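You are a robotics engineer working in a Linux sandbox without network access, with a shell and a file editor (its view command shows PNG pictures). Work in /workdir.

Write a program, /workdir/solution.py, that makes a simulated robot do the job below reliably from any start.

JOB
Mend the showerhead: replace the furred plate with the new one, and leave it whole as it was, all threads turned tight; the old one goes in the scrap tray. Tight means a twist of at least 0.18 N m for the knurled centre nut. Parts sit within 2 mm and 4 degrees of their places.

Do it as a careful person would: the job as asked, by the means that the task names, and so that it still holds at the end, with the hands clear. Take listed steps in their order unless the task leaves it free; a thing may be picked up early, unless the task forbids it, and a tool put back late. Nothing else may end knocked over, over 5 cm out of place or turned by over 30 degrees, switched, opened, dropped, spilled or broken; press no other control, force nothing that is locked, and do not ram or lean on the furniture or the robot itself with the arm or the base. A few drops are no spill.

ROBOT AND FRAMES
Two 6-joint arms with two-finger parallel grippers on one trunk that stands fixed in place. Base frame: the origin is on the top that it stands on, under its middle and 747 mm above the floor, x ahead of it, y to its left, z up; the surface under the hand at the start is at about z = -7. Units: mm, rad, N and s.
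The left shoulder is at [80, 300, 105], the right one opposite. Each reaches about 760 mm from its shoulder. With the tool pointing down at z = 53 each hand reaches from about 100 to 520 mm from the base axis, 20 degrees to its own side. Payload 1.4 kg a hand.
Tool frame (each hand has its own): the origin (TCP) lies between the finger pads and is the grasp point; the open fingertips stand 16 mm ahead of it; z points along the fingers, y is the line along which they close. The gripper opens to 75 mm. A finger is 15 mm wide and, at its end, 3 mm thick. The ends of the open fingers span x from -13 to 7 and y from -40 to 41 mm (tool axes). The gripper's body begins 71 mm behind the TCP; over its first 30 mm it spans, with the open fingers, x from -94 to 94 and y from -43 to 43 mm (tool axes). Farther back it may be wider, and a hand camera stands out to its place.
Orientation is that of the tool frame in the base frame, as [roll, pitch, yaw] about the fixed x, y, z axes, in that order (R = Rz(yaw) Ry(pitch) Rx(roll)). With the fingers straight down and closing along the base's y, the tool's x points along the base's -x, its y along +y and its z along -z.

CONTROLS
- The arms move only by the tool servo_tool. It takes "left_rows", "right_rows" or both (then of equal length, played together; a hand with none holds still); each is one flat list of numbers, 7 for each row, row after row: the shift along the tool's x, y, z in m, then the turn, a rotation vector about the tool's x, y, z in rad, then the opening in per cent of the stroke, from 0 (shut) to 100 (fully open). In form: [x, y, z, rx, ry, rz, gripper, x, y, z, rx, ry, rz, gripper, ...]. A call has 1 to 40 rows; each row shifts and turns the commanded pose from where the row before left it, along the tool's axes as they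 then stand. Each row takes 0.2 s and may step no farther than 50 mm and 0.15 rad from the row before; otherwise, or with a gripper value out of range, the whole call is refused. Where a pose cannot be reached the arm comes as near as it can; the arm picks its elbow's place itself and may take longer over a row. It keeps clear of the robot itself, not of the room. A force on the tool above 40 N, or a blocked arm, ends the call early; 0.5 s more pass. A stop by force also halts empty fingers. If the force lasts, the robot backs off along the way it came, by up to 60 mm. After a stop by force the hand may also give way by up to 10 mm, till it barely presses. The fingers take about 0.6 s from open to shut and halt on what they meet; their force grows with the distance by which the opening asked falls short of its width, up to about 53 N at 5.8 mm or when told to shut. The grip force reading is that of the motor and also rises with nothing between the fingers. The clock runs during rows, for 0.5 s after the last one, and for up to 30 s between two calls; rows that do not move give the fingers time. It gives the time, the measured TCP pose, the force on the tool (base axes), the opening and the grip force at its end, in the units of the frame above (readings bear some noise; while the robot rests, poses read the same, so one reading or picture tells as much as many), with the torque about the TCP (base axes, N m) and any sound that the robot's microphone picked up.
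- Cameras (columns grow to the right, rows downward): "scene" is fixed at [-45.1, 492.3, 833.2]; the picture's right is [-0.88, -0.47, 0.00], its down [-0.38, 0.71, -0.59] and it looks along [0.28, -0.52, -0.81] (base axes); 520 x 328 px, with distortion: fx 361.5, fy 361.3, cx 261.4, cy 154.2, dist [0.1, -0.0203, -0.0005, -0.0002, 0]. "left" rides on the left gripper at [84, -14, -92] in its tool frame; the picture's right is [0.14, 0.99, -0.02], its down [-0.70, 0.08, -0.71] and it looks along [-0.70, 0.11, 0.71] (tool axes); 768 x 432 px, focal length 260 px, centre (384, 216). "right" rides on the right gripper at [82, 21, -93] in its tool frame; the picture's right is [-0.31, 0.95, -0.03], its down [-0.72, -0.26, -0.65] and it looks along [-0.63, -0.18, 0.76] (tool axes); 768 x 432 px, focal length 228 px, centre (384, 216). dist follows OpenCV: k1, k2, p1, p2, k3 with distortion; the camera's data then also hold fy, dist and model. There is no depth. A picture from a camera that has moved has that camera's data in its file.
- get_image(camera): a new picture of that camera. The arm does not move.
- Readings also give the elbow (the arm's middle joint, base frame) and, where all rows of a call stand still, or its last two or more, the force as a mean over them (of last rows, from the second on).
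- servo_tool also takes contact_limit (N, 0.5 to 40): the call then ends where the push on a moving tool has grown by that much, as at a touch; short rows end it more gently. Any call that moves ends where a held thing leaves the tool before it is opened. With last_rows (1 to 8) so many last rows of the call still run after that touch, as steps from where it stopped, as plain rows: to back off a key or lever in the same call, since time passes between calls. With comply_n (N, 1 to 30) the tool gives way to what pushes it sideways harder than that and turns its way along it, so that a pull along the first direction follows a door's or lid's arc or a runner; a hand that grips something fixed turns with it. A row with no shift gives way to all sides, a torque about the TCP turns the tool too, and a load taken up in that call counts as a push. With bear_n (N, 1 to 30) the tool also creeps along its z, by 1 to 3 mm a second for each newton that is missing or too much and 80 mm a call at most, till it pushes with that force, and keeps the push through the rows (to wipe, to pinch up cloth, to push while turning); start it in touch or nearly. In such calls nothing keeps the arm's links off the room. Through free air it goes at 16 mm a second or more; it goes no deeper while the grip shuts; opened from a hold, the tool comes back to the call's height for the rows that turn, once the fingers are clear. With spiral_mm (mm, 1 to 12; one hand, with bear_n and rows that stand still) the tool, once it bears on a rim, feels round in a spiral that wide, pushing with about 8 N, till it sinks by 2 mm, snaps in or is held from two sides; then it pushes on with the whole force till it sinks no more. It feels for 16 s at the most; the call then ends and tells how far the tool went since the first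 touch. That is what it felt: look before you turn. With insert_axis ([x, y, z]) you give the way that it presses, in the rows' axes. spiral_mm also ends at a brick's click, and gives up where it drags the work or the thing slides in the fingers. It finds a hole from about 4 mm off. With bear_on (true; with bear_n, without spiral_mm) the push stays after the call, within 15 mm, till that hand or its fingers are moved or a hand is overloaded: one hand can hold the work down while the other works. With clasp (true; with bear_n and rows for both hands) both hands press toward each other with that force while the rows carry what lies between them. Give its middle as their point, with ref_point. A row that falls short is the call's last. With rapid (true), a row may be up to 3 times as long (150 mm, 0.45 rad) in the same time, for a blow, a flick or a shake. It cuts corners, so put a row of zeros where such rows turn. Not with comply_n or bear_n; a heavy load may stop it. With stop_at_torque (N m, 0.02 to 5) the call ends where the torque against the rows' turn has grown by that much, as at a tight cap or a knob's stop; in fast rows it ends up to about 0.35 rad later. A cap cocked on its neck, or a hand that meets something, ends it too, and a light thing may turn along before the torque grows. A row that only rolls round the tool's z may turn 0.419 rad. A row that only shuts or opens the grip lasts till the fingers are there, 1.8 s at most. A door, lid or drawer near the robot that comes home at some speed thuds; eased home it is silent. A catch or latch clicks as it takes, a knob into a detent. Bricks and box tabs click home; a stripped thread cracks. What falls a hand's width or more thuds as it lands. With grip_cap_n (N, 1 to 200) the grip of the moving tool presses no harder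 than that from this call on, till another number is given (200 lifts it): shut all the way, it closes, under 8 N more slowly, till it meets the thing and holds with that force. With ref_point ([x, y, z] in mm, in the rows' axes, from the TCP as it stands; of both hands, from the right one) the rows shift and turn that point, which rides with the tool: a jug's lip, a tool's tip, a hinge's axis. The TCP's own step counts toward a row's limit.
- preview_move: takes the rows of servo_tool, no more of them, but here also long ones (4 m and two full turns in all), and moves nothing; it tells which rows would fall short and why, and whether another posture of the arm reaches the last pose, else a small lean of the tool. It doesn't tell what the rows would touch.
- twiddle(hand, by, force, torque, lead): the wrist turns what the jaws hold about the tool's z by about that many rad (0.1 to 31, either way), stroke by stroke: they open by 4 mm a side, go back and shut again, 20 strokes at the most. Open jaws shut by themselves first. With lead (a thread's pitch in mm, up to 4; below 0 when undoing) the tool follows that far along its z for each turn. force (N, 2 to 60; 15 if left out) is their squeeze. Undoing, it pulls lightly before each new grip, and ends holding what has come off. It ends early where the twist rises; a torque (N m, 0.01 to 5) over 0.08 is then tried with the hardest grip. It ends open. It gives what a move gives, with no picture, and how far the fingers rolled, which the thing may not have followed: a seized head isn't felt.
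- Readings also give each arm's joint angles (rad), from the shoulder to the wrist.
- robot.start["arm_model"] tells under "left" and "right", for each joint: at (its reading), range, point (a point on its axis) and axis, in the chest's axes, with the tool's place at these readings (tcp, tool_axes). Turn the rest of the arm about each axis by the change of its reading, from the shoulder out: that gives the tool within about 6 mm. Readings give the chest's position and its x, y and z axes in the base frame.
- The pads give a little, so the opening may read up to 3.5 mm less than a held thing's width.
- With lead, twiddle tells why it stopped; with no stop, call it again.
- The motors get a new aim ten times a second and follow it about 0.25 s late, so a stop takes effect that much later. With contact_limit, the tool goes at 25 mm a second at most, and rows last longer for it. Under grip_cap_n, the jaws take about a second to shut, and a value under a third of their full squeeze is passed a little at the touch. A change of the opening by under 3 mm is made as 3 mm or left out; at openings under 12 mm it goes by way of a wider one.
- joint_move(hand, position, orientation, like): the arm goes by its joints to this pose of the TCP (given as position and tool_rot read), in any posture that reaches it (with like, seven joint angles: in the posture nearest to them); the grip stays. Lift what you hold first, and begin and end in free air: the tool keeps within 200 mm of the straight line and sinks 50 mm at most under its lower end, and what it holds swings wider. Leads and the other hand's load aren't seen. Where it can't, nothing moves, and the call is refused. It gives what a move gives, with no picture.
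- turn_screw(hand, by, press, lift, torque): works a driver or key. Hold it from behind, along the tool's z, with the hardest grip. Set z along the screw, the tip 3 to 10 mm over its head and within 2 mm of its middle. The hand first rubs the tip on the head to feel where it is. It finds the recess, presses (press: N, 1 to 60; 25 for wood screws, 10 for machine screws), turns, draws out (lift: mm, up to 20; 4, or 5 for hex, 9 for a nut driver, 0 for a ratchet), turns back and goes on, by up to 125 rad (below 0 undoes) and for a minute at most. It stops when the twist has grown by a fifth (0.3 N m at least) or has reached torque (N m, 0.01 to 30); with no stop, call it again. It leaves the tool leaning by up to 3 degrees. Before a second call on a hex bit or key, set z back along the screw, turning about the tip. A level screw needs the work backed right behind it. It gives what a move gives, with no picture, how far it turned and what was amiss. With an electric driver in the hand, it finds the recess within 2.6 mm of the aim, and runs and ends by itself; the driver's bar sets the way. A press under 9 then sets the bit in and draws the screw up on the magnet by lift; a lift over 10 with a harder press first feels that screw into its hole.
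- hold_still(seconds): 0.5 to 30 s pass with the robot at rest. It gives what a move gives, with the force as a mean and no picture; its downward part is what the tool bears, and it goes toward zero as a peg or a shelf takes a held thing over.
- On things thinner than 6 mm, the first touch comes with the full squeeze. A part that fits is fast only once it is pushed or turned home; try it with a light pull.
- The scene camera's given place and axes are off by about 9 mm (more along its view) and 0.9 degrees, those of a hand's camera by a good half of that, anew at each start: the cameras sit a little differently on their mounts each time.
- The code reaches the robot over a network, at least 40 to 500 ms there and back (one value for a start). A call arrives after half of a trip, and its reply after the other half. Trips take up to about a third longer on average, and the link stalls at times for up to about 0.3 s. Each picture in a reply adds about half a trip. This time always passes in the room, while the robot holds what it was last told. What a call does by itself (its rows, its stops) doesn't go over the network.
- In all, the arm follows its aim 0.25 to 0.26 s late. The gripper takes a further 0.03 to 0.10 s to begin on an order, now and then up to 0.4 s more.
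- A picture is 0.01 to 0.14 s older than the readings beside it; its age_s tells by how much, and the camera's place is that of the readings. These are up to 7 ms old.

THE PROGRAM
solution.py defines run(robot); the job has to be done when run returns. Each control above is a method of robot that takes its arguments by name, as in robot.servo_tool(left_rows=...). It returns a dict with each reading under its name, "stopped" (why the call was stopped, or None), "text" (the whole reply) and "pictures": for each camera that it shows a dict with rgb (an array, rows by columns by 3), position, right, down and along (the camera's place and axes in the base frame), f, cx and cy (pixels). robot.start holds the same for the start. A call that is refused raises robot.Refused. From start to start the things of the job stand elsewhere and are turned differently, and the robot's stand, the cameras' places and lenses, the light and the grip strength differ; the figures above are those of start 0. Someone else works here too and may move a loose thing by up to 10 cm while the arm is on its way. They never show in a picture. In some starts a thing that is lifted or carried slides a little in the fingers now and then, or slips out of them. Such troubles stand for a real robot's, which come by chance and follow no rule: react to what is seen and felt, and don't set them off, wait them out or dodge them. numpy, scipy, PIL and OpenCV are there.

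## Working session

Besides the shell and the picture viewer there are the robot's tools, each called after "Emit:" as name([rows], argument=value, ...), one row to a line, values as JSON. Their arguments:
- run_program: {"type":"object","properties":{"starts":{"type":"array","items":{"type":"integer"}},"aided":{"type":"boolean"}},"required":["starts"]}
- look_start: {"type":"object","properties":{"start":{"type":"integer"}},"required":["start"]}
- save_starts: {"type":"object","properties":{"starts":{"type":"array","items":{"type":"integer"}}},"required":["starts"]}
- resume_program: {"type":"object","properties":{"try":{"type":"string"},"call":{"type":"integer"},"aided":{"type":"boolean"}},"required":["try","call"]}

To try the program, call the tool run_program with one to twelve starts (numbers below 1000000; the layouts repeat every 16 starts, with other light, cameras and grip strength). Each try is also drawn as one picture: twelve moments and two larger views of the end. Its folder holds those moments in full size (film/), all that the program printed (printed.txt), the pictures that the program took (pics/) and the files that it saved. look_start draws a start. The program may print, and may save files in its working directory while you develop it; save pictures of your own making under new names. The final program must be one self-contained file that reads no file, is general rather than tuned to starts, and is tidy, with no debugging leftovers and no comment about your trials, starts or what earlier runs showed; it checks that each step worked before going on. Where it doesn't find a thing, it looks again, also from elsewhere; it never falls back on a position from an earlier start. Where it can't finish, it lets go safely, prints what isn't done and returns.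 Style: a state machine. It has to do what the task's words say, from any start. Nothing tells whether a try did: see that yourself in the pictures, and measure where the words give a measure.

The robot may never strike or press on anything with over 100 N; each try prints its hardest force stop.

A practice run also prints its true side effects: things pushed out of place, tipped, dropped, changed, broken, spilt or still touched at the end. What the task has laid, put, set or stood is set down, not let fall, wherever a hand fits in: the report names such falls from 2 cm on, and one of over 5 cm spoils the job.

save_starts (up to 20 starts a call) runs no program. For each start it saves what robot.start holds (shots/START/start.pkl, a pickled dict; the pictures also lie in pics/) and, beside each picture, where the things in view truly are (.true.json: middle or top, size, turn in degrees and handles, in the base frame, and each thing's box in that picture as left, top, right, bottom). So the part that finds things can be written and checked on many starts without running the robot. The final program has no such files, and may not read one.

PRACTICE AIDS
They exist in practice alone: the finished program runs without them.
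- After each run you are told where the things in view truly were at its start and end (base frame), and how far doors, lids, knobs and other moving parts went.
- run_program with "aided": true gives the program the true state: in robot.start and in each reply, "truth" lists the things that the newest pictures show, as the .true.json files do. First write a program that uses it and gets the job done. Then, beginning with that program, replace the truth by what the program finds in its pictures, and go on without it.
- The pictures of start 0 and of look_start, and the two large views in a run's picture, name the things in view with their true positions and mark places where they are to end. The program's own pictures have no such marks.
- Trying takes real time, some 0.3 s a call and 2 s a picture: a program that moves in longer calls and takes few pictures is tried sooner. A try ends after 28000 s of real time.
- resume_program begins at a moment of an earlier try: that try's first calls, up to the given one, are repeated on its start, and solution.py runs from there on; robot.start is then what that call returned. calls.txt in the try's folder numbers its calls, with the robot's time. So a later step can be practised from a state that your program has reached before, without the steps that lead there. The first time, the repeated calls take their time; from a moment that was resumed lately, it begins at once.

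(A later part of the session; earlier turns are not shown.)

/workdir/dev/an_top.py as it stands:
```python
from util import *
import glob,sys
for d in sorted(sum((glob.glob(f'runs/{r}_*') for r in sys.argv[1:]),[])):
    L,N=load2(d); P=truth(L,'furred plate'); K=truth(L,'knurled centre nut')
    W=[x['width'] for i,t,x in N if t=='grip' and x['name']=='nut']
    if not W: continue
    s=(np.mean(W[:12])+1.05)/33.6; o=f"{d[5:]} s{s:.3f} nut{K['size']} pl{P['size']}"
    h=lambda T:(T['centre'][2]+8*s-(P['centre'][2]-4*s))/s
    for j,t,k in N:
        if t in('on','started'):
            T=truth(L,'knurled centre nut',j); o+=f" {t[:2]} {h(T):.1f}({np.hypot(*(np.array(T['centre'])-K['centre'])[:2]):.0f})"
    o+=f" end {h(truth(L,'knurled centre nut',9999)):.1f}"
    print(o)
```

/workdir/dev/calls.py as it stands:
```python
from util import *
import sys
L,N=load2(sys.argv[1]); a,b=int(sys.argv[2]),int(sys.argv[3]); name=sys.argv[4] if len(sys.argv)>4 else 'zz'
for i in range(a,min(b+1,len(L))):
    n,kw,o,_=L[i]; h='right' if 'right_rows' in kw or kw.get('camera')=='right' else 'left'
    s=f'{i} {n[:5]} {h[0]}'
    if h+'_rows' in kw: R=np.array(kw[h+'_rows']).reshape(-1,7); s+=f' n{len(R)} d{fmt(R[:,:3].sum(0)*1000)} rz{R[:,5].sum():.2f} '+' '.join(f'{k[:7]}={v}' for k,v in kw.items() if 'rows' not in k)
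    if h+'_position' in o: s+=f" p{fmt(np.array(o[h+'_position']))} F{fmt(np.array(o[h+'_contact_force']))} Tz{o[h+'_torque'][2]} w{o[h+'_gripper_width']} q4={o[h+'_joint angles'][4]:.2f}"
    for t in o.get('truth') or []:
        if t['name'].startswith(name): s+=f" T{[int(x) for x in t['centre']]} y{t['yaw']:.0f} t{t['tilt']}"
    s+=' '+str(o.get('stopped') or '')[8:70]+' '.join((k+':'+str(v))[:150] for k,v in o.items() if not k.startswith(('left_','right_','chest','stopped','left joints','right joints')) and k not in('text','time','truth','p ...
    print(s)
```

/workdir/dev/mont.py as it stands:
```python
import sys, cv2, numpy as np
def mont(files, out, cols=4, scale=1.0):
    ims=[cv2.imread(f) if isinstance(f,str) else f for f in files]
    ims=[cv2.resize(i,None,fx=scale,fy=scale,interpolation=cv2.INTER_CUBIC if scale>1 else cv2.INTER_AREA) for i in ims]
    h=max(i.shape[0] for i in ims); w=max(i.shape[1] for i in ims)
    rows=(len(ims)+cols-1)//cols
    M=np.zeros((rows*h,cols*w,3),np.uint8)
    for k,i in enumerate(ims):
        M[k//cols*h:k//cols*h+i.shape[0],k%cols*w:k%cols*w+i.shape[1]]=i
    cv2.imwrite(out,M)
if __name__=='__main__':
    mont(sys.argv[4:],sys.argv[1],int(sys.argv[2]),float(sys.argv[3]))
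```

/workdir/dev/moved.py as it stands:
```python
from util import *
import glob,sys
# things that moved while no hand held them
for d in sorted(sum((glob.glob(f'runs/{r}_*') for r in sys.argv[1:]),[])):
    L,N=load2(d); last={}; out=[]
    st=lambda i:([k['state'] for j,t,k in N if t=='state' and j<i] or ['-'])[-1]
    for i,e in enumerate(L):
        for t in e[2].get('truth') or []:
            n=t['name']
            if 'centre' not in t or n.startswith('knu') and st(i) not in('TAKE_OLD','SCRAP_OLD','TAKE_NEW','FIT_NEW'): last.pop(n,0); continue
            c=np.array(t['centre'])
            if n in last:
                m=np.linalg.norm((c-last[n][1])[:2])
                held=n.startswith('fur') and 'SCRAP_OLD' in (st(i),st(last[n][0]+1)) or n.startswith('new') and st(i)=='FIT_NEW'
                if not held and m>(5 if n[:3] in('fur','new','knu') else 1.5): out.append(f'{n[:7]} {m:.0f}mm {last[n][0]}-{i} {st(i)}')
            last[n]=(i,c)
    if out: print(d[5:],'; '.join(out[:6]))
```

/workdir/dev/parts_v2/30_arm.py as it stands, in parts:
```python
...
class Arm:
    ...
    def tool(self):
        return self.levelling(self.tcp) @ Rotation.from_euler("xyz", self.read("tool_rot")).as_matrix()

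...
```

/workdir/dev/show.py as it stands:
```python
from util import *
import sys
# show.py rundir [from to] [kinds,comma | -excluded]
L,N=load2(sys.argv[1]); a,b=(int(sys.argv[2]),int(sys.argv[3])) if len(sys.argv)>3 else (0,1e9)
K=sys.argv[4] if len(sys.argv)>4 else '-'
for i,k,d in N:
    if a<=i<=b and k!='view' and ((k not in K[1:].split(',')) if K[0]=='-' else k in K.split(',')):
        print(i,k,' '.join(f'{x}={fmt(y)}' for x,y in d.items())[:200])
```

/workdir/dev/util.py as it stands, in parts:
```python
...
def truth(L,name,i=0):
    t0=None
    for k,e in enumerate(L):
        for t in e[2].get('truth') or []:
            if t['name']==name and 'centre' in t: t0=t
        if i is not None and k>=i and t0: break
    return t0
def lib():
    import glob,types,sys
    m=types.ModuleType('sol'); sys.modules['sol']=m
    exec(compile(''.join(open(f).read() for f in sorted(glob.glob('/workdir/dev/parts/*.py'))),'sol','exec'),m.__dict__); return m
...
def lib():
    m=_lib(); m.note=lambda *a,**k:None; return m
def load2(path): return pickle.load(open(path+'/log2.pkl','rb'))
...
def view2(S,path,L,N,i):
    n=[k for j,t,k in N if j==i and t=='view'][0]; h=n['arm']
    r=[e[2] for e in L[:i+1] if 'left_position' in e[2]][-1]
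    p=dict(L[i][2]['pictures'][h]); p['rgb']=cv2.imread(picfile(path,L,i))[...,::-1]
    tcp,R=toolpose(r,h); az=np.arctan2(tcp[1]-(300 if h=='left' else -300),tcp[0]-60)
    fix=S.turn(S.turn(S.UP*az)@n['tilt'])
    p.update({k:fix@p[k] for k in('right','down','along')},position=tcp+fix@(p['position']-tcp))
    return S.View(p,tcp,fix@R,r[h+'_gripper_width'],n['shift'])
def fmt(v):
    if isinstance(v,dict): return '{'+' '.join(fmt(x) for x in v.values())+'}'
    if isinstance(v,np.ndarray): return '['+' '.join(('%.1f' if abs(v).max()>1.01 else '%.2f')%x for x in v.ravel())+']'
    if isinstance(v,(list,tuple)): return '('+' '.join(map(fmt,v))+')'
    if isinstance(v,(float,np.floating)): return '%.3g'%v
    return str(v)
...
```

Emit:
run_program(starts=[3203,3204,3205,3207,3208,3210,3212,3213,3214,3209,3206,3211], aided=true)

```text
start 3203: the program ran to its end; ended at 928 s after 468 calls; force stops 0; side effects: none; picture: runs/029_start3203/film.png
truly, at the start (base frame, mm): new plate middle [294.0, 317.0, 3.0], turned -78.0 degrees; knurled centre nut middle [272.0, 139.0, 78.0], turned 16.0 degrees; furred plate middle [272.0, 139.0, 59.0], turned -96.0 degrees; scrap tray top [287.0, -231.0, -3.0], turned -89.0 degrees; leaflet middle [512.0, 188.0, 126.0], turned -91.0 degrees; scrap tray middle [287.0, -231.0, 6.0], turned -89.0 degrees; polishing cloth middle [554.0, -451.0, 3.0], turned -102.0 degrees; cream cleaner middle [627.0, 580.0, 102.0], turned -34.0 degrees
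truly, at the end (base frame, mm): new plate middle [271.0, 140.0, 59.0], turned -37.0 degrees; knurled centre nut middle [272.0, 139.0, 76.0], turned 56.0 degrees; furred plate middle [283.0, -243.0, 7.0], turned 80.0 degrees; scrap tray top [287.0, -231.0, -3.0], turned -89.0 degrees; scrap tray middle [287.0, -231.0, 6.0], turned -89.0 degrees; polishing cloth middle [554.0, -451.0, 3.0], turned -102.0 degrees; leaflet middle [512.0, 188.0, 126.0], turned -91.0 degrees; cream cleaner middle [627.0, 580.0, 102.0], turned -34.0 degrees
truly, parts that move: cream cleaner flip lid turns from 0 (shut) to 150 (open) degrees: -0 at the start, -0 to -0 on the way, -0 at the end
The showerhead is mended.

start 3204: the program ran to its end; ended at 1133 s after 587 calls; force stops 0; side effects: none; picture: runs/029_start3204/film.png
truly, at the start (base frame, mm): new plate middle [208.0, 326.0, 2.0], turned -18.0 degrees; knurled centre nut middle [398.0, 218.0, 78.0], turned -105.0 degrees; furred plate middle [398.0, 218.0, 59.0], turned -105.0 degrees; scrap tray top [232.0, -110.0, -4.0], turned -114.0 degrees; polishing cloth middle [585.0, -412.0, 2.0], turned -111.0 degrees; scrap tray middle [232.0, -110.0, 5.0], turned -114.0 degrees; leaflet middle [624.0, 19.0, 128.0], turned -99.0 degrees
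truly, at the end (base frame, mm): new plate middle [397.0, 218.0, 59.0], turned -1.0 degrees; knurled centre nut middle [398.0, 218.0, 78.0], turned -29.0 degrees; furred plate middle [235.0, -128.0, 6.0], turned 109.0 degrees; scrap tray middle [232.0, -110.0, 5.0], turned -114.0 degrees; polishing cloth middle [585.0, -412.0, 2.0], turned -111.0 degrees
Trouble while finding the parts: the plates and the tray were not all seen.
Trouble while laying the furred plate in the tray: the tray does not stay in its place.
Trouble while taking the furred plate: the furred plate does not lie as it was last seen.
The showerhead is mended.

start 3205: the program ran to its end; ended at 939 s after 519 calls; force stops 0; side effects: none; picture: runs/029_start3205/film.png
truly, at the start (base frame, mm): new plate middle [277.0, 281.0, 9.0], turned 68.0 degrees; knurled centre nut middle [351.0, 75.0, 81.0], turned -153.0 degrees; furred plate middle [351.0, 75.0, 62.0], turned -82.0 degrees; scrap tray top [345.0, -284.0, 4.0], turned -105.0 degrees; scrap tray middle [345.0, -284.0, 13.0], turned -105.0 degrees; leaflet middle [558.0, 146.0, 124.0], turned -85.0 degrees; polishing cloth middle [761.0, -432.0, 10.0], turned -88.0 degrees; cream cleaner middle [662.0, 641.0, 98.0], turned -86.0 degrees
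truly, at the end (base frame, mm): new plate middle [351.0, 75.0, 62.0], turned 114.0 degrees; knurled centre nut middle [351.0, 75.0, 79.0], turned 19.0 degrees; furred plate middle [336.0, -298.0, 13.0], turned 104.0 degrees; scrap tray top [345.0, -284.0, 4.0], turned -105.0 degrees; scrap tray middle [345.0, -284.0, 13.0], turned -105.0 degrees; leaflet middle [558.0, 146.0, 124.0], turned -85.0 degrees
Trouble while taking the nut: the nut is not where it was.
The showerhead is mended.

start 3207: the program ran to its end; ended at 772 s after 489 calls; force stops 0; side effects: none; picture: runs/029_start3207/film.png
truly, at the start (base frame, mm): new plate middle [455.0, 245.0, 2.0], turned 50.0 degrees; knurled centre nut middle [375.0, 77.0, 79.0], turned 105.0 degrees; furred plate middle [375.0, 77.0, 60.0], turned -101.0 degrees; scrap tray top [264.0, -308.0, -5.0], turned -122.0 degrees; scrap tray middle [264.0, -308.0, 3.0], turned -122.0 degrees; leaflet middle [652.0, -137.0, 131.0], turned -104.0 degrees; polishing cloth middle [604.0, -539.0, 1.0], turned -107.0 degrees; cream cleaner middle [767.0, 459.0, 94.0], turned -106.0 degrees
truly, at the end (base frame, mm): new plate middle [374.0, 78.0, 60.0], turned 103.0 degrees; knurled centre nut middle [375.0, 77.0, 79.0], turned -18.0 degrees; furred plate middle [259.0, -318.0, 5.0], turned 80.0 degrees; scrap tray top [264.0, -308.0, -5.0], turned -122.0 degrees; scrap tray middle [264.0, -308.0, 3.0], turned -122.0 degrees; polishing cloth middle [604.0, -539.0, 1.0], turned -107.0 degrees
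The showerhead is mended.

start 3208: the program ran to its end; ended at 931 s after 641 calls; force stops 0; side effects: none; picture: runs/029_start3208/film.png
truly, at the start (base frame, mm): new plate middle [305.0, 233.0, 1.0], turned -109.0 degrees; knurled centre nut middle [332.0, 44.0, 71.0], turned 135.0 degrees; furred plate middle [332.0, 44.0, 53.0], turned -80.0 degrees; scrap tray top [370.0, -342.0, -4.0], turned -49.0 degrees; scrap tray middle [370.0, -342.0, 4.0], turned -49.0 degrees; cream cleaner middle [547.0, 596.0, 92.0], turned -91.0 degrees; leaflet middle [602.0, -21.0, 115.0], turned -66.0 degrees; cream cleaner flip lid middle [547.0, 596.0, 197.0], turned to -0.0 degrees (shut 0.0, open 150.0); polishing cloth middle [760.0, -445.0, 2.0], turned -86.0 degrees
truly, at the end (base frame, mm): new plate middle [331.0, 45.0, 53.0], turned -60.0 degrees; knurled centre nut middle [332.0, 44.0, 70.0], turned -71.0 degrees; furred plate middle [363.0, -348.0, 5.0], turned 93.0 degrees; scrap tray top [370.0, -342.0, -4.0], turned -49.0 degrees; scrap tray middle [370.0, -342.0, 4.0], turned -49.0 degrees; cream cleaner flip lid middle [547.0, 596.0, 197.0], turned to -0.0 degrees (shut 0.0, open 150.0); cream cleaner middle [547.0, 596.0, 92.0], turned -91.0 degrees
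truly, parts that move: cream cleaner flip lid turns from 0 (shut) to 150 (open) degrees: -0 at the start, -0 to -0 on the way, -0 at the end
Trouble while seating the new plate: the plate did not go over the stud.
Trouble while starting the nut on its thread: the thread did not catch.
The showerhead is mended.

start 3210: the program ran to its end; ended at 806 s after 498 calls; force stops 0; side effects: none; picture: runs/029_start3210/film.png
truly, at the start (base frame, mm): new plate middle [149.0, 156.0, 4.0], turned -71.0 degrees; knurled centre nut middle [339.0, 22.0, 80.0], turned -115.0 degrees; furred plate middle [339.0, 22.0, 60.0], turned -93.0 degrees; scrap tray top [324.0, -347.0, -2.0], turned -118.0 degrees; scrap tray middle [324.0, -347.0, 6.0], turned -118.0 degrees; leaflet middle [574.0, 7.0, 136.0], turned -94.0 degrees; polishing cloth middle [652.0, -553.0, 4.0], turned -99.0 degrees
truly, at the end (base frame, mm): new plate middle [339.0, 23.0, 60.0], turned -12.0 degrees; knurled centre nut middle [339.0, 22.0, 78.0], turned -55.0 degrees; furred plate middle [319.0, -349.0, 8.0], turned 103.0 degrees; scrap tray top [324.0, -347.0, -2.0], turned -118.0 degrees; scrap tray middle [324.0, -347.0, 6.0], turned -118.0 degrees
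Trouble while laying the furred plate in the tray: the furred plate slipped out of the fingers.
The showerhead is mended.

start 3212: the program ran to its end; ended at 975 s after 492 calls; force stops 0; side effects: none; picture: runs/029_start3212/film.png
truly, at the start (base frame, mm): new plate middle [235.0, -196.0, 5.0], turned -87.0 degrees; knurled centre nut middle [347.0, 77.0, 84.0], turned -122.0 degrees; furred plate middle [347.0, 77.0, 64.0], turned -102.0 degrees; scrap tray top [391.0, 362.0, -2.0], turned -109.0 degrees; scrap tray middle [391.0, 362.0, 8.0], turned -109.0 degrees; leaflet middle [564.0, -152.0, 124.0], turned -83.0 degrees; polishing cloth middle [559.0, -547.0, 4.0], turned -108.0 degrees; cream cleaner middle [795.0, 434.0, 99.0], turned -86.0 degrees
truly, at the end (base frame, mm): new plate middle [347.0, 77.0, 64.0], turned 89.0 degrees; knurled centre nut middle [347.0, 77.0, 83.0], turned -48.0 degrees; furred plate middle [385.0, 371.0, 9.0], turned -139.0 degrees; scrap tray top [391.0, 362.0, -2.0], turned -109.0 degrees; scrap tray middle [391.0, 362.0, 8.0], turned -109.0 degrees; polishing cloth middle [559.0, -547.0, 4.0], turned -108.0 degrees
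Trouble while taking the new plate: the new plate does not lie as it was last seen.
Trouble while seating the new plate: the new plate slipped out of the fingers.
The showerhead is mended.

start 3213: the program ran to its end; ended at 711 s after 458 calls; force stops 0; side effects: none; picture: runs/029_start3213/film.png
truly, at the start (base frame, mm): new plate middle [299.0, 190.0, 8.0], turned 25.0 degrees; knurled centre nut middle [360.0, 25.0, 82.0], turned 74.0 degrees; furred plate middle [360.0, 25.0, 62.0], turned -94.0 degrees; scrap tray top [358.0, -305.0, 2.0], turned -88.0 degrees; scrap tray middle [358.0, -305.0, 11.0], turned -88.0 degrees; leaflet middle [660.0, 4.0, 131.0], turned -82.0 degrees; polishing cloth middle [663.0, -554.0, 8.0], turned -100.0 degrees
truly, at the end (base frame, mm): new plate middle [360.0, 26.0, 62.0], turned 95.0 degrees; knurled centre nut middle [360.0, 25.0, 80.0], turned -84.0 degrees; furred plate middle [351.0, -316.0, 12.0], turned 94.0 degrees; scrap tray top [358.0, -305.0, 2.0], turned -88.0 degrees; scrap tray middle [358.0, -305.0, 11.0], turned -88.0 degrees
The showerhead is mended.

start 3214: the program ran to its end; ended at 977 s after 465 calls; force stops 0; side effects: none; picture: runs/029_start3214/film.png
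truly, at the start (base frame, mm): new plate middle [284.0, 190.0, 4.0], turned 28.0 degrees; knurled centre nut middle [323.0, 28.0, 78.0], turned -92.0 degrees; furred plate middle [323.0, 28.0, 59.0], turned -104.0 degrees; scrap tray top [268.0, -300.0, -2.0], turned -68.0 degrees; scrap tray middle [268.0, -300.0, 6.0], turned -68.0 degrees; polishing cloth middle [518.0, -597.0, 4.0], turned -110.0 degrees; leaflet middle [599.0, -11.0, 132.0], turned -104.0 degrees; cream cleaner middle [729.0, 437.0, 98.0], turned -131.0 degrees; cream cleaner flip lid middle [729.0, 437.0, 208.0], turned to -0.0 degrees (shut 0.0, open 150.0)
truly, at the end (base frame, mm): new plate middle [324.0, 27.0, 59.0], turned 88.0 degrees; knurled centre nut middle [323.0, 28.0, 77.0], turned -96.0 degrees; furred plate middle [267.0, -300.0, 8.0], turned 76.0 degrees; scrap tray top [268.0, -300.0, -2.0], turned -68.0 degrees; scrap tray middle [268.0, -300.0, 6.0], turned -68.0 degrees; polishing cloth middle [518.0, -597.0, 4.0], turned -110.0 degrees
truly, parts that move: cream cleaner flip lid turns from 0 (shut) to 150 (open) degrees: -0 at the start, -0 to -0 on the way, -0 at the end
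Trouble while taking the new plate: the new plate does not lie as it was last seen.
The showerhead is mended.

start 3209: the program ran to its end; ended at 812 s after 519 calls; force stops 0; side effects: none; picture: runs/029_start3209/film.png
truly, at the start (base frame, mm): new plate middle [165.0, -6.0, 2.0], turned 7.0 degrees; knurled centre nut middle [299.0, 79.0, 83.0], turned -107.0 degrees; furred plate middle [299.0, 79.0, 62.0], turned -75.0 degrees; scrap tray top [340.0, -311.0, -4.0], turned -75.0 degrees; scrap tray middle [340.0, -311.0, 4.0], turned -75.0 degrees; leaflet middle [561.0, 42.0, 120.0], turned -69.0 degrees; cream cleaner middle [479.0, 594.0, 89.0], turned -41.0 degrees; polishing cloth middle [771.0, -382.0, 2.0], turned -81.0 degrees
truly, at the end (base frame, mm): new plate middle [298.0, 80.0, 62.0], turned 116.0 degrees; knurled centre nut middle [299.0, 79.0, 82.0], turned -23.0 degrees; furred plate middle [332.0, -321.0, 6.0], turned 95.0 degrees; scrap tray top [340.0, -311.0, -4.0], turned -75.0 degrees; scrap tray middle [340.0, -311.0, 4.0], turned -75.0 degrees; cream cleaner middle [479.0, 594.0, 89.0], turned -41.0 degrees
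truly, parts that move: cream cleaner flip lid turns from 0 (shut) to 150 (open) degrees: -0 at the start, -0 to -0 on the way, -0 at the end
Trouble while taking the nut: the nut is not where it was.
The showerhead is mended.

start 3206: the program ran to its end; ended at 852 s after 482 calls; force stops 0; side effects: none; picture: runs/029_start3206/film.png
truly, at the start (base frame, mm): new plate middle [299.0, 199.0, 2.0], turned 103.0 degrees; knurled centre nut middle [238.0, 51.0, 83.0], turned -53.0 degrees; furred plate middle [238.0, 51.0, 61.0], turned -87.0 degrees; scrap tray top [226.0, -292.0, -5.0], turned -98.0 degrees; leaflet middle [505.0, -125.0, 122.0], turned -90.0 degrees; scrap tray middle [226.0, -292.0, 3.0], turned -98.0 degrees; polishing cloth middle [606.0, -496.0, 1.0], turned -93.0 degrees; cream cleaner middle [549.0, 577.0, 87.0], turned -102.0 degrees
truly, at the end (base frame, mm): new plate middle [237.0, 51.0, 61.0], turned 152.0 degrees; knurled centre nut middle [238.0, 51.0, 80.0], turned -44.0 degrees; furred plate middle [222.0, -290.0, 5.0], turned 55.0 degrees; scrap tray top [226.0, -292.0, -5.0], turned -98.0 degrees; scrap tray middle [226.0, -292.0, 3.0], turned -98.0 degrees; leaflet middle [505.0, -125.0, 122.0], turned -90.0 degrees; polishing cloth middle [606.0, -496.0, 1.0], turned -93.0 degrees
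truly, parts that move: cream cleaner flip lid turns from 0 (shut) to 150 (open) degrees: -0 at the start, -0 to -0 on the way, -0 at the end
The showerhead is mended.

start 3211: the program ran to its end; ended at 938 s after 487 calls; force stops 0; side effects: none; picture: runs/029_start3211/film.png
truly, at the start (base frame, mm): new plate middle [250.0, 211.0, 2.0], turned -3.0 degrees; knurled centre nut middle [371.0, 72.0, 73.0], turned 90.0 degrees; furred plate middle [371.0, 72.0, 55.0], turned -100.0 degrees; scrap tray middle [264.0, -253.0, 6.0], turned -126.0 degrees; leaflet middle [580.0, -28.0, 130.0], turned -104.0 degrees; polishing cloth middle [614.0, -533.0, 3.0], turned -106.0 degrees
truly, at the end (base frame, mm): new plate middle [370.0, 72.0, 55.0], turned 67.0 degrees; knurled centre nut middle [371.0, 72.0, 72.0], turned -29.0 degrees; furred plate middle [265.0, -266.0, 6.0], turned 91.0 degrees; scrap tray top [264.0, -253.0, -3.0], turned -126.0 degrees; scrap tray middle [264.0, -253.0, 6.0], turned -126.0 degrees; polishing cloth middle [614.0, -533.0, 3.0], turned -106.0 degrees
The showerhead is mended.
```

```bash
cd /workdir && rm -rf dev/parts_v2 && cp -r dev/parts dev/parts_v2 && python dev/moved.py 029; python dev/show.py runs/029_start3208 270 560 state,load,entry,in,spiral,on,started,trouble,grip | cut -c1-110; python dev/show.py runs/029_start3208 0 270 nutheight,off,measure| cut -c1-110; python dev/an_top.py 029 | sed 's/nut\[.*\] pl\[[^]]*\]//'
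```

```text
029_start3212 new pla 30mm 257-258 TAKE_NEW; new pla 39mm 258-259 TAKE_NEW
029_start3214 new pla 68mm 264-265 TAKE_NEW; new pla 30mm 265-266 TAKE_NEW
270 load load={new plate [0.3 0.3 18.7] [0.00 0.00 -1.00] 1} q=0.792
278 entry err=[0.1 0.1 -1.6]
286 in err=[0.2 -2.1 26.5]
287 spiral err=[-0.9 -1.5 26.2]
288 load load={new plate [-0.2 0.6 18.6] [0.00 -0.00 -1.00] 1} q=0.792
288 trouble text=the plate did not go over the stud
288 state state=FIT_NEW
291 load load={new plate [0.0 0.1 18.7] [0.01 0.01 -1.00] 1} q=0.792
304 state state=TAKE_NEW
323 grip name=new plate width=24.8 force=22
323 state state=FIT_NEW
325 load load={new plate [-0.4 0.5 18.8] [-0.00 0.00 -1.00] 1} q=0.806
334 entry err=[-0.79 0.24 -0.17]
348 in err=[-1.1 -0.7 -1.2]
349 load load={new plate [-0.3 0.3 18.6] [-0.01 -0.00 -1.00] 1} q=0.792
353 state state=TAKE_NUT
369 grip name=nut width=30 force=22
369 state state=START_NUT
371 load load={nut [-0.2 0.0 3.7] [0.00 0.01 -1.00] 1} q=0.712
375 load load={nut [-0.6 -0.2 4.1] [0.00 0.01 -1.00] 1} q=0.738
379 load load={nut [-0.2 -0.4 4.5] [0.00 0.01 -1.00] 1} q=0.749
387 load load={nut [-0.9 0.0 4.3] [0.00 0.01 -1.00] 1} q=0.749
387 on err=[-2.2 1.5 -0.0] sunk=1.04 perched=0.999
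389 load load={nut [-0.5 0.1 3.9] [0.00 0.01 -1.00] 1} q=0.721
393 load load={nut [-0.4 -0.0 4.0] [0.00 0.01 -1.00] 1} q=0.725
397 load load={nut [-0.6 -0.0 3.9] [0.00 0.01 -1.00] 1} q=0.736
406 load load={nut [-0.2 -0.1 3.8] [0.00 0.01 -1.00] 1} q=0.722
406 on err=[-3.0 1.6 0.0] sunk=1.05 perched=1
408 load load={nut [-0.8 0.2 4.0] [0.00 0.01 -1.00] 1} q=0.698
412 load load={nut [0.1 0.7 4.7] [0.00 0.01 -1.00] 1} q=0.726
416 load load={nut [-0.3 -0.0 4.2] [0.00 0.01 -1.00] 1} q=0.698
426 load load={nut [-0.4 0.1 4.2] [0.00 0.01 -1.00] 1} q=0.728
426 on err=[-3.6 2.3 -0.0] sunk=1.04 perched=0.999
428 load load={nut [-0.7 0.2 4.0] [0.00 0.01 -1.00] 1} q=0.711
432 load load={nut [-0.5 0.2 4.3] [0.00 0.01 -1.00] 1} q=0.693
436 load load={nut [-0.7 0.2 3.9] [0.00 0.01 -1.00] 1} q=0.733
444 load load={nut [-0.8 0.4 4.1] [0.00 0.01 -1.00] 1} q=0.706
444 on err=[-1.2 0.5 -0.0] sunk=1.04 perched=0.997
446 load load={nut [-0.4 0.1 3.6] [0.00 0.01 -1.00] 1} q=0.725
450 load load={nut [-0.2 0.2 3.7] [0.00 0.01 -1.00] 1} q=0.741
454 load load={nut [-0.1 0.0 3.9] [0.00 0.01 -1.00] 1} q=0.743
465 load load={nut [-0.0 0.3 3.2] [0.00 0.01 -1.00] 1} q=0.705
465 on err=[-5.4 0.1 0.0] sunk=1.05 perched=1.01
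467 load load={nut [-0.4 -0.1 3.7] [0.00 0.01 -1.00] 1} q=0.737
471 load load={nut [-0.3 0.4 2.7] [0.00 0.01 -1.00] 1} q=0.758
475 load load={nut [-0.7 0.4 3.5] [0.00 0.01 -1.00] 1} q=0.751
483 load load={nut [-0.6 0.0 3.8] [0.00 0.01 -1.00] 1} q=0.723
483 on err=[-0.91 0.93 -0.01] sunk=1.04 perched=1
483 trouble text=the thread did not catch
483 state state=START_NUT
483 state state=LAY_NUT
486 load load={nut [-0.3 0.1 3.5] [0.00 0.01 -1.00] 1} q=0.73
497 state state=TAKE_NUT
510 grip name=nut width=30 force=22
510 state state=START_NUT
512 load load={nut [-0.5 0.3 4.2] [-0.00 0.01 -1.00] 1} q=0.709
516 load load={nut [-0.2 0.2 4.0] [-0.00 0.01 -1.00] 1} q=0.722
518 load load={nut [-0.5 -0.4 4.5] [-0.00 0.01 -1.00] 1} q=0.712
531 load load={nut [-0.7 0.2 4.3] [-0.00 0.01 -1.00] 1} q=0.751
531 on err=[-3.2 1.4 -0.0] sunk=1.04 perched=0.999
533 load load={nut [-0.7 -0.0 4.6] [-0.00 0.01 -1.00] 1} q=0.743
537 load load={nut [0.4 0.3 4.1] [-0.00 0.01 -1.00] 1} q=0.723
541 load load={nut [0.3 -0.1 4.3] [-0.00 0.01 -1.00] 1} q=0.718
551 load load={nut [-0.3 0.1 4.1] [-0.00 0.01 -1.00] 1} q=0.685
551 on err=[-0.47 -0.75 0.00] sunk=1 perched=0.962
552 started err=[1.4 -0.1 -1.6]
560 state state=TIGHTEN
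69 nutheight height=29.6 ratio=1 q=0.718
69 nutheight height=30.2 ratio=1 q=0.666
69 nutheight height=30.1 ratio=1 q=0.786
69 measure scale=0.919 table=-4.25
107 nutheight height=31.3 ratio=0.987 q=0.727
125 nutheight height=32.5 ratio=0.987 q=0.686
155 nutheight height=34.6 ratio=0.992 q=0.648
167 measure scale=0.934 table=-7.39
167 off height=35.1
029_start3203 s1.003  on 38.9(2) on 35.9(0) st 34.9(0) end 28.9
029_start3204 s1.035  on 40.0(3) on 38.1(0) st 38.1(0) end 30.4
029_start3205 s0.951  on 38.3(0) st 37.2(0) end 29.9
029_start3206 s1.073  on 40.0(1) on 38.1(0) st 37.2(0) end 29.7
029_start3207 s1.050  on 36.8(0) st 35.8(0) end 30.1
029_start3208 s0.933  on 39.9(2) on 39.9(3) on 39.9(4) on 39.9(3) on 39.9(2) on 39.9(3) on 39.9(1) on 36.7(0) st 35.6(0) end 30.2
029_start3209 s1.082  on 39.7(2) on 37.9(0) st 37.9(0) end 30.5
029_start3210 s1.007  on 37.8(0) st 36.8(0) end 29.9
029_start3211 s0.956  on 40.2(2) on 37.1(0) st 36.0(0) end 29.8
029_start3212 s1.070  on 39.1(0) st 38.2(0) end 29.7
029_start3213 s0.986  on 37.4(0) st 36.3(0) end 30.3
029_start3214 s1.000  on 37.0(0) st 37.0(0) end 30.0
```

```bash
cd /workdir && python dev/show.py runs/029_start3204 0 420 state,tray,trouble,spot | grep -v "tray=None" | cut -c1-110; for s in 3203 3204 3205 3206 3207 3209 3210 3211 3212 3213 3214; do python dev/show.py runs/029_start$s 0 999 on; done
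```

```text
0 state state=PREPARE
25 state state=SURVEY
32 tray tray={[252.1 -99.1 25.0] 130 1.31 0.407}
34 tray tray={[250.1 -107.5 25.0] 130 1.13 0.204}
43 tray tray={[251.0 -122.4 25.0] 130 1.13 0.63}
45 tray tray={[237.7 -95.8 25.0] 148 1.13 0.859}
47 tray tray={[249.6 -93.2 25.0] 136 1.22 0.804}
49 tray tray={[250.2 -167.5 25.0] 130 1.13 0.879}
51 trouble text=the plates and the tray were not all seen
51 state state=SURVEY
58 tray tray={[250.0 -102.0 25.0] 130 1.22 0.469}
60 tray tray={[251.6 -107.7 25.0] 130 1.22 0.22}
69 tray tray={[251.4 -120.0 25.0] 130 1.13 0.638}
71 tray tray={[238.4 -95.0 25.0] 148 1.13 0.857}
73 tray tray={[249.8 -94.0 25.0] 136 1.22 0.816}
75 tray tray={[246.6 -167.2 25.0] 130 1.13 0.877}
77 state state=MEASURE
94 tray tray={[232.2 -107.5 27.1] 136 1.13 0.872}
97 tray tray={[229.2 -101.5 27.1] 136 1.13 0.797}
111 state state=UNSCREW
233 state state=LAY_NUT
234 spot spot=[360.0 405.0 -6.8] room=121 heading=0
247 state state=TAKE_OLD
264 state state=SCRAP_OLD
267 tray tray={[205.2 -143.5 18.2] 136 1.22 0.347}
270 tray tray={[214.2 -113.5 18.2] 136 1.48 0.254}
283 tray tray={[203.9 -144.4 18.2] 136 1.22 0.315}
283 trouble text=the tray does not stay in its place
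283 state state=SCRAP_OLD
284 spot spot=[195.0 75.0 -6.8] room=120 heading=0
297 state state=TAKE_OLD
302 trouble text=the furred plate does not lie as it was last seen
302 state state=TAKE_OLD
321 state state=SCRAP_OLD
324 tray tray={[224.9 -96.4 18.2] 136 1.13 0.296}
327 tray tray={[221.9 -105.4 18.2] 136 1.22 0.219}
348 tray tray={[227.9 -99.4 18.2] 148 1.13 0.548}
348 state state=TAKE_NEW
366 state state=FIT_NEW
396 state state=TAKE_NUT
415 state state=START_NUT
345 on err=[-4.3 1.3 0.0] sunk=1.05 perched=1.01
362 on err=[-0.10 -0.84 0.02] sunk=0.997 perched=0.961
435 on err=[-1.3 -3.3 0.0] sunk=1.03 perched=1
452 on err=[-0.3 -1.0 -0.0] sunk=1.01 perched=0.981
385 on err=[-0.59 -0.78 -0.00] sunk=1 perched=0.979
350 on err=[-3.0 0.8 -0.0] sunk=1.03 perched=1.01
368 on err=[-0.45 -1.00 -0.01] sunk=1 perched=0.98
372 on err=[-0.91 -0.90 -0.05] sunk=1.01 perched=0.973
386 on err=[-2.5 1.6 -0.0] sunk=1.03 perched=1.01
404 on err=[-0.10 -0.39 0.00] sunk=0.999 perched=0.977
370 on err=[-0.48 -0.87 -0.00] sunk=1.01 perched=0.985
356 on err=[-2.1 1.0 -0.0] sunk=1.04 perched=0.999
377 on err=[-1.01 -0.63 0.01] sunk=1 perched=0.965
369 on err=[-0.58 -0.48 0.00] sunk=1.01 perched=0.988
352 on err=[-0.20 -0.79 -0.00] sunk=1.01 perched=0.968
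355 on err=[-0.62 0.92 0.00] sunk=1.01 perched=0.974
```

```bash
cd /workdir && python dev/calls.py runs/029_start3208 370 406 knu | cut -c1-130 | sed 's/rz-*0.0[0-9]//; s/Tz.*q4=[0-9.]*//'; python dev/calls.py runs/029_start3208 270 288 new | cut -c1-150 | sed 's/rz-*0.0[0-9]//; s/Tz.*q4=[0-9.]*//'
```

```text
370 servo l n33 d[67.5 -351.7 -89.9] rz-0.20  p[328.1 42.6 112.7] F[-1.7 0.9 -0.2]  T[330, 45, 102] y-69 t1 
371 get_i l T[330, 45, 102] y-69 t1 
372 servo l n1 d[-1.0 0.0 12.0]   p[328.7 42.5 104.1] F[0.80 0.10 1.00]  T[331, 45, 93] y-69 t1 
373 servo l n1 d[-0.3 0.2 3.4]   p[328.7 42.8 99.2] F[-0.4 1.5 0.6]  T[331, 45, 88] y-69 t2 
374 servo l n1 d[-0.0 -0.1 -1.5]   p[328.8 43.0 99.2] F[1.1 -0.4 1.3]  T[331, 46, 88] y-69 t2 
375 get_i l T[331, 46, 88] y-69 t2 
376 servo l n1 d[0.7 0.2 2.0]   p[328.5 42.1 94.6] F[3.5 -1.4 1.9]  T[331, 45, 84] y-69 t2 
377 servo l n1 d[0.1 0.7 -2.7]   p[329.0 42.4 94.7] F[7.0 -4.1 1.7]  T[331, 45, 83] y-69 t2 
378 servo l n1 d[0.6 0.7 -2.5]   p[328.4 43.6 96.0] F[-1.7 1.6 -1.2]  T[331, 46, 85] y-69 t2 
379 get_i l T[331, 46, 85] y-69 t2 
380 servo l n1 d[0.6 -0.2 2.0]   p[327.7 42.6 95.0] F[3.0 -1.7 0.8]  T[330, 45, 84] y-69 t2 
381 servo l n1 d[-0.52 0.20 0.99]   p[327.8 43.3 94.8] F[1.4 -1.7 0.9]  T[330, 45, 84] y-69 t2 
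382 servo l n1 d[-0.02 -0.31 0.81]   p[327.9 43.0 94.4] F[-1.8 0.5 -2.4]  T[330, 45, 83] y-69 t2 
383 servo l n1 d[-0.4 0.1 4.0]   p[327.5 43.2 91.7] F[2.4 -2.3 0.9]  T[329, 45, 81] y-69 t2 
384 servo l n1 d[-0.5 -0.1 4.0]   p[327.9 43.3 90.1] F[2.2 -1.8 2.8]  T[330, 45, 79] y-69 t1 
385 servo l n1 d[-0.3 -0.0 4.0]   p[328.2 43.5 89.9] F[4.2 -3.4 7.4]  T[330, 45, 79] y-69 t1 
386 servo l n1 d[0.1 -0.1 -5.0]   p[327.8 43.3 90.2] F[1.2 -1.6 1.6]  T[330, 45, 79] y-69 t1 
387 get_i l T[330, 45, 79] y-69 t1 
388 servo l n4 d[0.3 -1.8 -21.6]   p[328.4 42.3 110.5] F[0.0 1.0 1.2]  T[331, 44, 100] y-69 t1 
389 get_i l T[331, 44, 100] y-69 t1 
390 servo l n1 d[-1.3 0.7 9.7]   p[329.6 42.3 103.7] F[-2.5 1.5 -0.3]  T[332, 44, 93] y-69 t1 
391 servo l n1 d[-0.2 1.4 2.9]   p[328.6 44.2 99.8] F[-3.3 2.4 -1.3]  T[330, 45, 89] y-69 t1 
392 servo l n1 d[0.26 -0.82 -0.95]   p[328.4 44.1 99.8] F[-2.5 1.9 -1.8]  T[330, 45, 89] y-69 t1 
393 get_i l T[330, 45, 89] y-69 t1 
394 servo l n1 d[-0.8 -0.6 2.6]   p[329.0 44.0 99.7] F[-3.1 1.4 -1.5]  T[330, 45, 89] y-69 t1 
395 servo l n1 d[-0.3 -0.1 2.5]   p[330.1 43.1 99.2] F[-0.8 0.0 1.2]  T[332, 45, 89] y-69 t1 
396 servo l n1 d[0.0 1.3 2.0]   p[329.4 43.7 95.0] F[2.6 -2.9 1.2]  T[331, 45, 84] y-69 t2 
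397 get_i l T[331, 45, 84] y-69 t2 
398 servo l n1 d[-0.1 0.0 1.6]   p[329.6 43.6 94.8] F[-0.30 -0.60 0.80]  T[331, 45, 84] y-69 t2 
399 servo l n1 d[0.0 0.2 1.4]   p[328.9 44.1 90.0] F[1.5 -1.1 1.9]  T[330, 45, 79] y-69 t2 
400 servo l n1 d[-0.1 -0.6 -3.4]   p[328.5 44.0 90.0] F[0.60 -0.20 -0.90]  T[330, 46, 79] y-69 t2 
401 servo l n1 d[-0.7 -0.3 4.0]   p[328.7 43.8 89.8] F[2.0 -0.6 2.1]  T[330, 46, 79] y-69 t2 
402 servo l n1 d[-0.7 -0.2 4.0]   p[329.1 44.1 89.7] F[3.1 -3.2 4.3]  T[330, 46, 79] y-69 t2 
403 servo l n1 d[-0.4 -0.2 4.0]   p[329.1 44.1 89.5] F[3.7 -2.1 6.4]  T[330, 46, 79] y-69 t1 
404 servo l n1 d[-0.4 -0.2 4.0]   p[329.4 44.2 89.3] F[1.5 -2.1 7.9]  T[330, 46, 79] y-69 t1 
405 servo l n1 d[0.1 -0.1 -5.0]   p[329.2 44.2 89.6] F[0.3 -0.7 5.0]  T[330, 46, 79] y-69 t1 
406 get_i l T[330, 46, 79] y-69 t1 
270 get_i l T[330, 46, 98] y-57 t0 
271 servo l n1 d[-1.7 -1.9 3.6]   p[328.6 42.9 112.7] F[-2.9 2.2 0.1]  T[330, 45, 98] y-57 t0 
272 servo l n1 d[-1.2 -1.0 2.5]   p[330.7 41.5 108.6] F[4.1 -2.3 0.9]  T[332, 43, 93] y-57 t0 
273 servo l n1 d[-0.3 1.3 -1.6]   p[330.7 42.3 108.3] F[1.2 -1.8 0.9]  T[332, 44, 93] y-57 t0 
274 servo l n1 d[-0.0 0.8 3.1]   p[330.1 43.1 107.4] F[1.8 -0.9 -0.4]  T[332, 44, 92] y-57 t0 
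275 servo l n1 d[-0.0 -0.2 2.2]   p[330.4 43.1 105.1] F[4.5 -2.5 2.3]  T[332, 45, 90] y-57 t1 
276 servo l n1 d[0.1 0.0 3.9]   p[329.4 44.0 99.1] F[1.3 -2.1 0.0]  T[331, 45, 84] y-57 t1 
277 servo l n1 d[-0.0 -1.4 -2.1]   p[329.2 44.0 99.5] F[-2.7 1.5 -2.6]  T[331, 45, 84] y-57 t1 
278 servo l n1 d[-0.2 -1.5 -1.7]   p[330.4 43.1 99.6] F[-3.0 1.5 -1.9]  T[332, 45, 84] y-57 t0 
279 servo l n1 d[-0.1 0.1 4.0]   p[332.7 41.9 99.2] F[0.00 0.40 -0.40]  T[334, 43, 84] y-57 t1 
280 servo l n1 d[0.3 1.3 4.0]   p[331.5 41.6 96.1] F[-0.3 0.3 2.6]  T[333, 43, 81] y-57 t1 
281 servo l n1 d[-0.1 1.2 4.0]   p[331.7 42.5 96.1] F[-3.5 2.5 -0.2]  T[333, 43, 81] y-57 t1 
282 servo l n1 d[0.3 0.9 4.0]   p[332.0 42.5 96.0] F[-2.5 0.4 2.2]  T[333, 43, 81] y-57 t1 
283 servo l n1 d[0.5 1.0 4.0]   p[331.2 41.7 95.7] F[-2.3 2.5 3.2]  T[333, 43, 81] y-57 t1 
284 servo l n1 d[-0.2 1.1 4.0]   p[331.7 42.1 95.4] F[-0.4 -0.5 6.0]  T[333, 43, 81] y-57 t1 
285 servo l n1 d[0.2 1.1 4.0]   p[331.6 42.0 95.2] F[0.4 0.3 8.3]  T[333, 43, 81] y-57 t1 
286 servo l n1 d[0.1 -0.1 -5.0]   p[330.9 41.6 95.7] F[0.3 0.0 5.2]  T[333, 43, 81] y-57 t1 
287 servo l n10 d[0.00 0.00 0.00]  bear_n=8 spiral_=5 p[329.8 42.2 95.4] F[1.8 -0.9 8.4]  T[332, 43, 81] y-56 t2 the left to
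288 get_i l T[332, 43, 81] y-56 t2 
```

```bash
cd /workdir && cat dev/pics.py; python dev/pics.py 3 0.6 029_start3204:97,267,270,324,327,348
```

```text
from util import *
from mont import mont
import sys,os
# pics.py cols scale run:idx,idx ...   (nearest picture at or after idx) -> dev/m1.png
if os.path.exists('dev/m1.png'): os.remove('dev/m1.png')
ims=[]
for a in sys.argv[3:]:
    d,I=a.split(':'); d='runs/'+d; L,N=load2(d)
    for i in I.split(','):
        i=next(k for k in range(int(i),len(L)) if L[k][0]=='get_image'); im=cv2.imread(picfile(d,L,i)); cv2.putText(im,f'{d[9:]}:{i}',(3,28),0,1,(0,255,255),2); ims.append(im)
mont(ims,'dev/m1.png',int(sys.argv[1]),float(sys.argv[2]))
```

View /workdir/dev/m1.png

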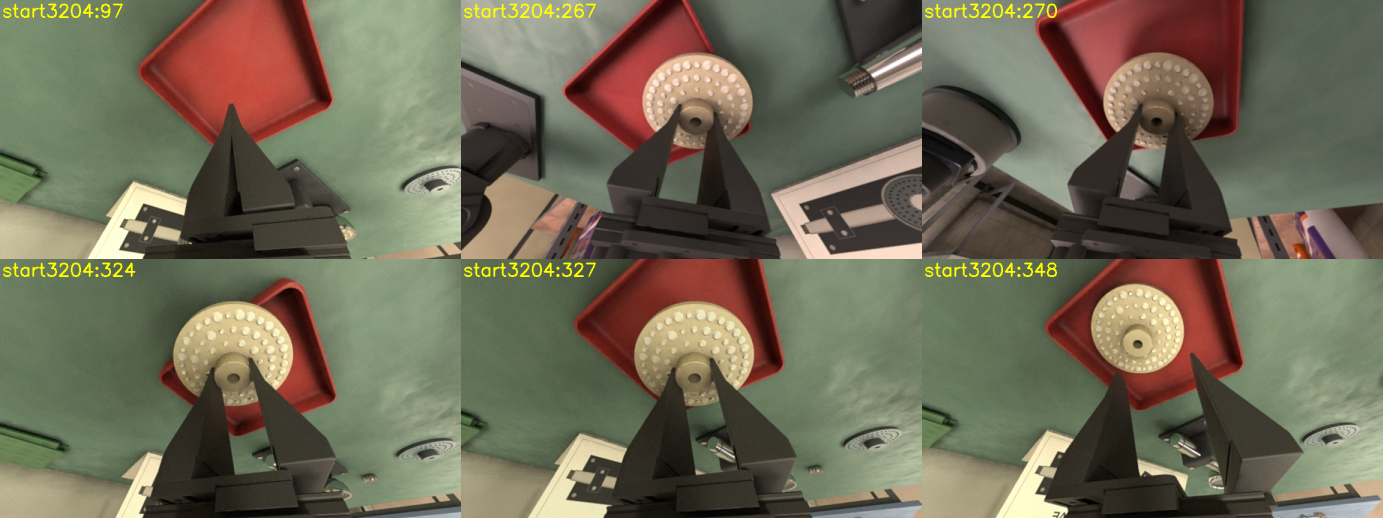

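```bash
cd /workdir && cat > dev/an_tray.py <<'E'
from util import *
import glob,sys
S=lib()
for d in sorted(sum((glob.glob(f'runs/{r}_*') for r in sys.argv[1:]),[])):
    L,N=load2(d)
    j=[j for j,t,k in N if t=='scrapped'][0]; jl=[x for x,t,k in N if t=='lay' and x<j][-1]
    i,tr=[(x,k['tray']) for x,t,k in N if t=='tray' and x<jl][-1]
    ld=[k['load'] for x,t,k in N if t=='load' and x<jl][-1]
    v=view2(S,d,L,N,i); P=truth(L,'furred plate',i); T=truth(L,'scrap tray',i); E=truth(L,'furred plate',j)
    f=lambda x:fmt((np.array(x)*[1,1,0]@v.tool)[:2].round())
    pl=v.tcp+v.tool@ld['centre']; tc=np.array(T['centre']); rim=tc[2]+T['size'][2]/2
    err=(tr['centre']-pl)-(tc-P['centre'])
    print(d[5:],'size',T['size'],tr['size'],'q%.2f'%tr['quality'],'verr',f(err),'dz %.0f'%((tr['centre'][2]-pl[2])-(rim-P['centre'][2]+4)),'tilt',P['tilt'],'end',f(E['centre']-tc),'layz %.0f'%[k['err'][2] for x,t,k in N if x==jl and t=='lay'][0], 'R',P['size'][0]/2)
E
python dev/an_tray.py 025 029
```

```text
025_start112 size [159.0, 159.0, 24.0] 154 q0.42 verr [1.0 -3.0] dz -0 tilt 1 end [3.0 -17.0] layz 0 R 44.5
025_start113 size [152.0, 152.0, 26.0] 148 q0.41 verr [1.00 -0.00] dz -3 tilt 1 end [3.0 -11.0] layz 1 R 45.5
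025_start128 size [159.0, 159.0, 24.0] 154 q0.45 verr [2.0 -1.0] dz 1 tilt 0 end [4.0 10.0] layz 1 R 44.5
025_start134 size [145.0, 145.0, 24.0] 130 q0.16 verr [4.0 3.0] dz 3 tilt 1 end [4.0 -6.0] layz -3 R 48.0
025_start137 size [141.0, 141.0, 25.0] 130 q0.20 verr [6.0 -0.0] dz 1 tilt 1 end [7.0 -3.0] layz -1 R 48.5
025_start139 size [162.0, 162.0, 26.0] 160 q0.54 verr [1.0 -2.0] dz -2 tilt 1 end [0.0 -13.0] layz 1 R 42.5
025_start143 size [149.0, 149.0, 26.0] 136 q0.34 verr [6.0 3.0] dz 2 tilt 1 end [8.0 -8.0] layz -3 R 42.5
025_start2 size [150.0, 150.0, 24.0] 142 q0.44 verr [5.0 -2.0] dz -2 tilt 1 end [6.0 -7.0] layz 2 R 42.5
029_start3203 size [146.0, 146.0, 25.0] 136 q0.29 verr [6.0 -2.0] dz -0 tilt 0 end [7.0 -10.0] layz 0 R 44.5
029_start3204 size [148.0, 148.0, 26.0] 136 q0.22 verr [10.0 -0.0] dz -1 tilt 1 end [12.0 -14.0] layz -1 R 46.5
029_start3205 size [147.0, 147.0, 26.0] 136 q0.32 verr [8.0 1.0] dz -1 tilt 1 end [10.0 -14.0] layz -1 R 42.5
029_start3206 size [145.0, 145.0, 24.0] 136 q0.28 verr [5.0 -0.0] dz 3 tilt 2 end [4.0 -0.0] layz -1 R 48.0
029_start3207 size [141.0, 141.0, 24.0] 136 q0.33 verr [3.0 -0.0] dz 3 tilt 2 end [5.0 -10.0] layz -1 R 47.0
029_start3208 size [155.0, 155.0, 23.0] 142 q0.48 verr [5.0 1.0] dz 4 tilt 1 end [6.0 -7.0] layz -3 R 42.0
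029_start3209 size [141.0, 141.0, 25.0] 130 q0.20 verr [7.0 3.0] dz 1 tilt 2 end [8.0 -10.0] layz -1 R 48.5
029_start3210 size [159.0, 159.0, 26.0] 154 q0.43 verr [3.0 -2.0] dz -0 tilt 1 end [5.0 -3.0] layz 0 R 45.0
029_start3211 size [162.0, 162.0, 26.0] 154 q0.49 verr [3.0 2.0] dz -1 tilt 1 end [2.0 -13.0] layz 0 R 42.5
029_start3212 size [140.0, 140.0, 27.0] 136 q0.29 verr [3.0 1.0] dz -3 tilt 1 end [4.0 10.0] layz 0 R 48.0
029_start3213 size [159.0, 159.0, 27.0] 148 q0.40 verr [6.0 -2.0] dz 2 tilt 1 end [7.0 -11.0] layz -3 R 44.0
029_start3214 size [152.0, 152.0, 25.0] 148 q0.46 verr [2.0 0.0] dz 3 tilt 1 end [1.00 -0.00] layz -2 R 44.5
```

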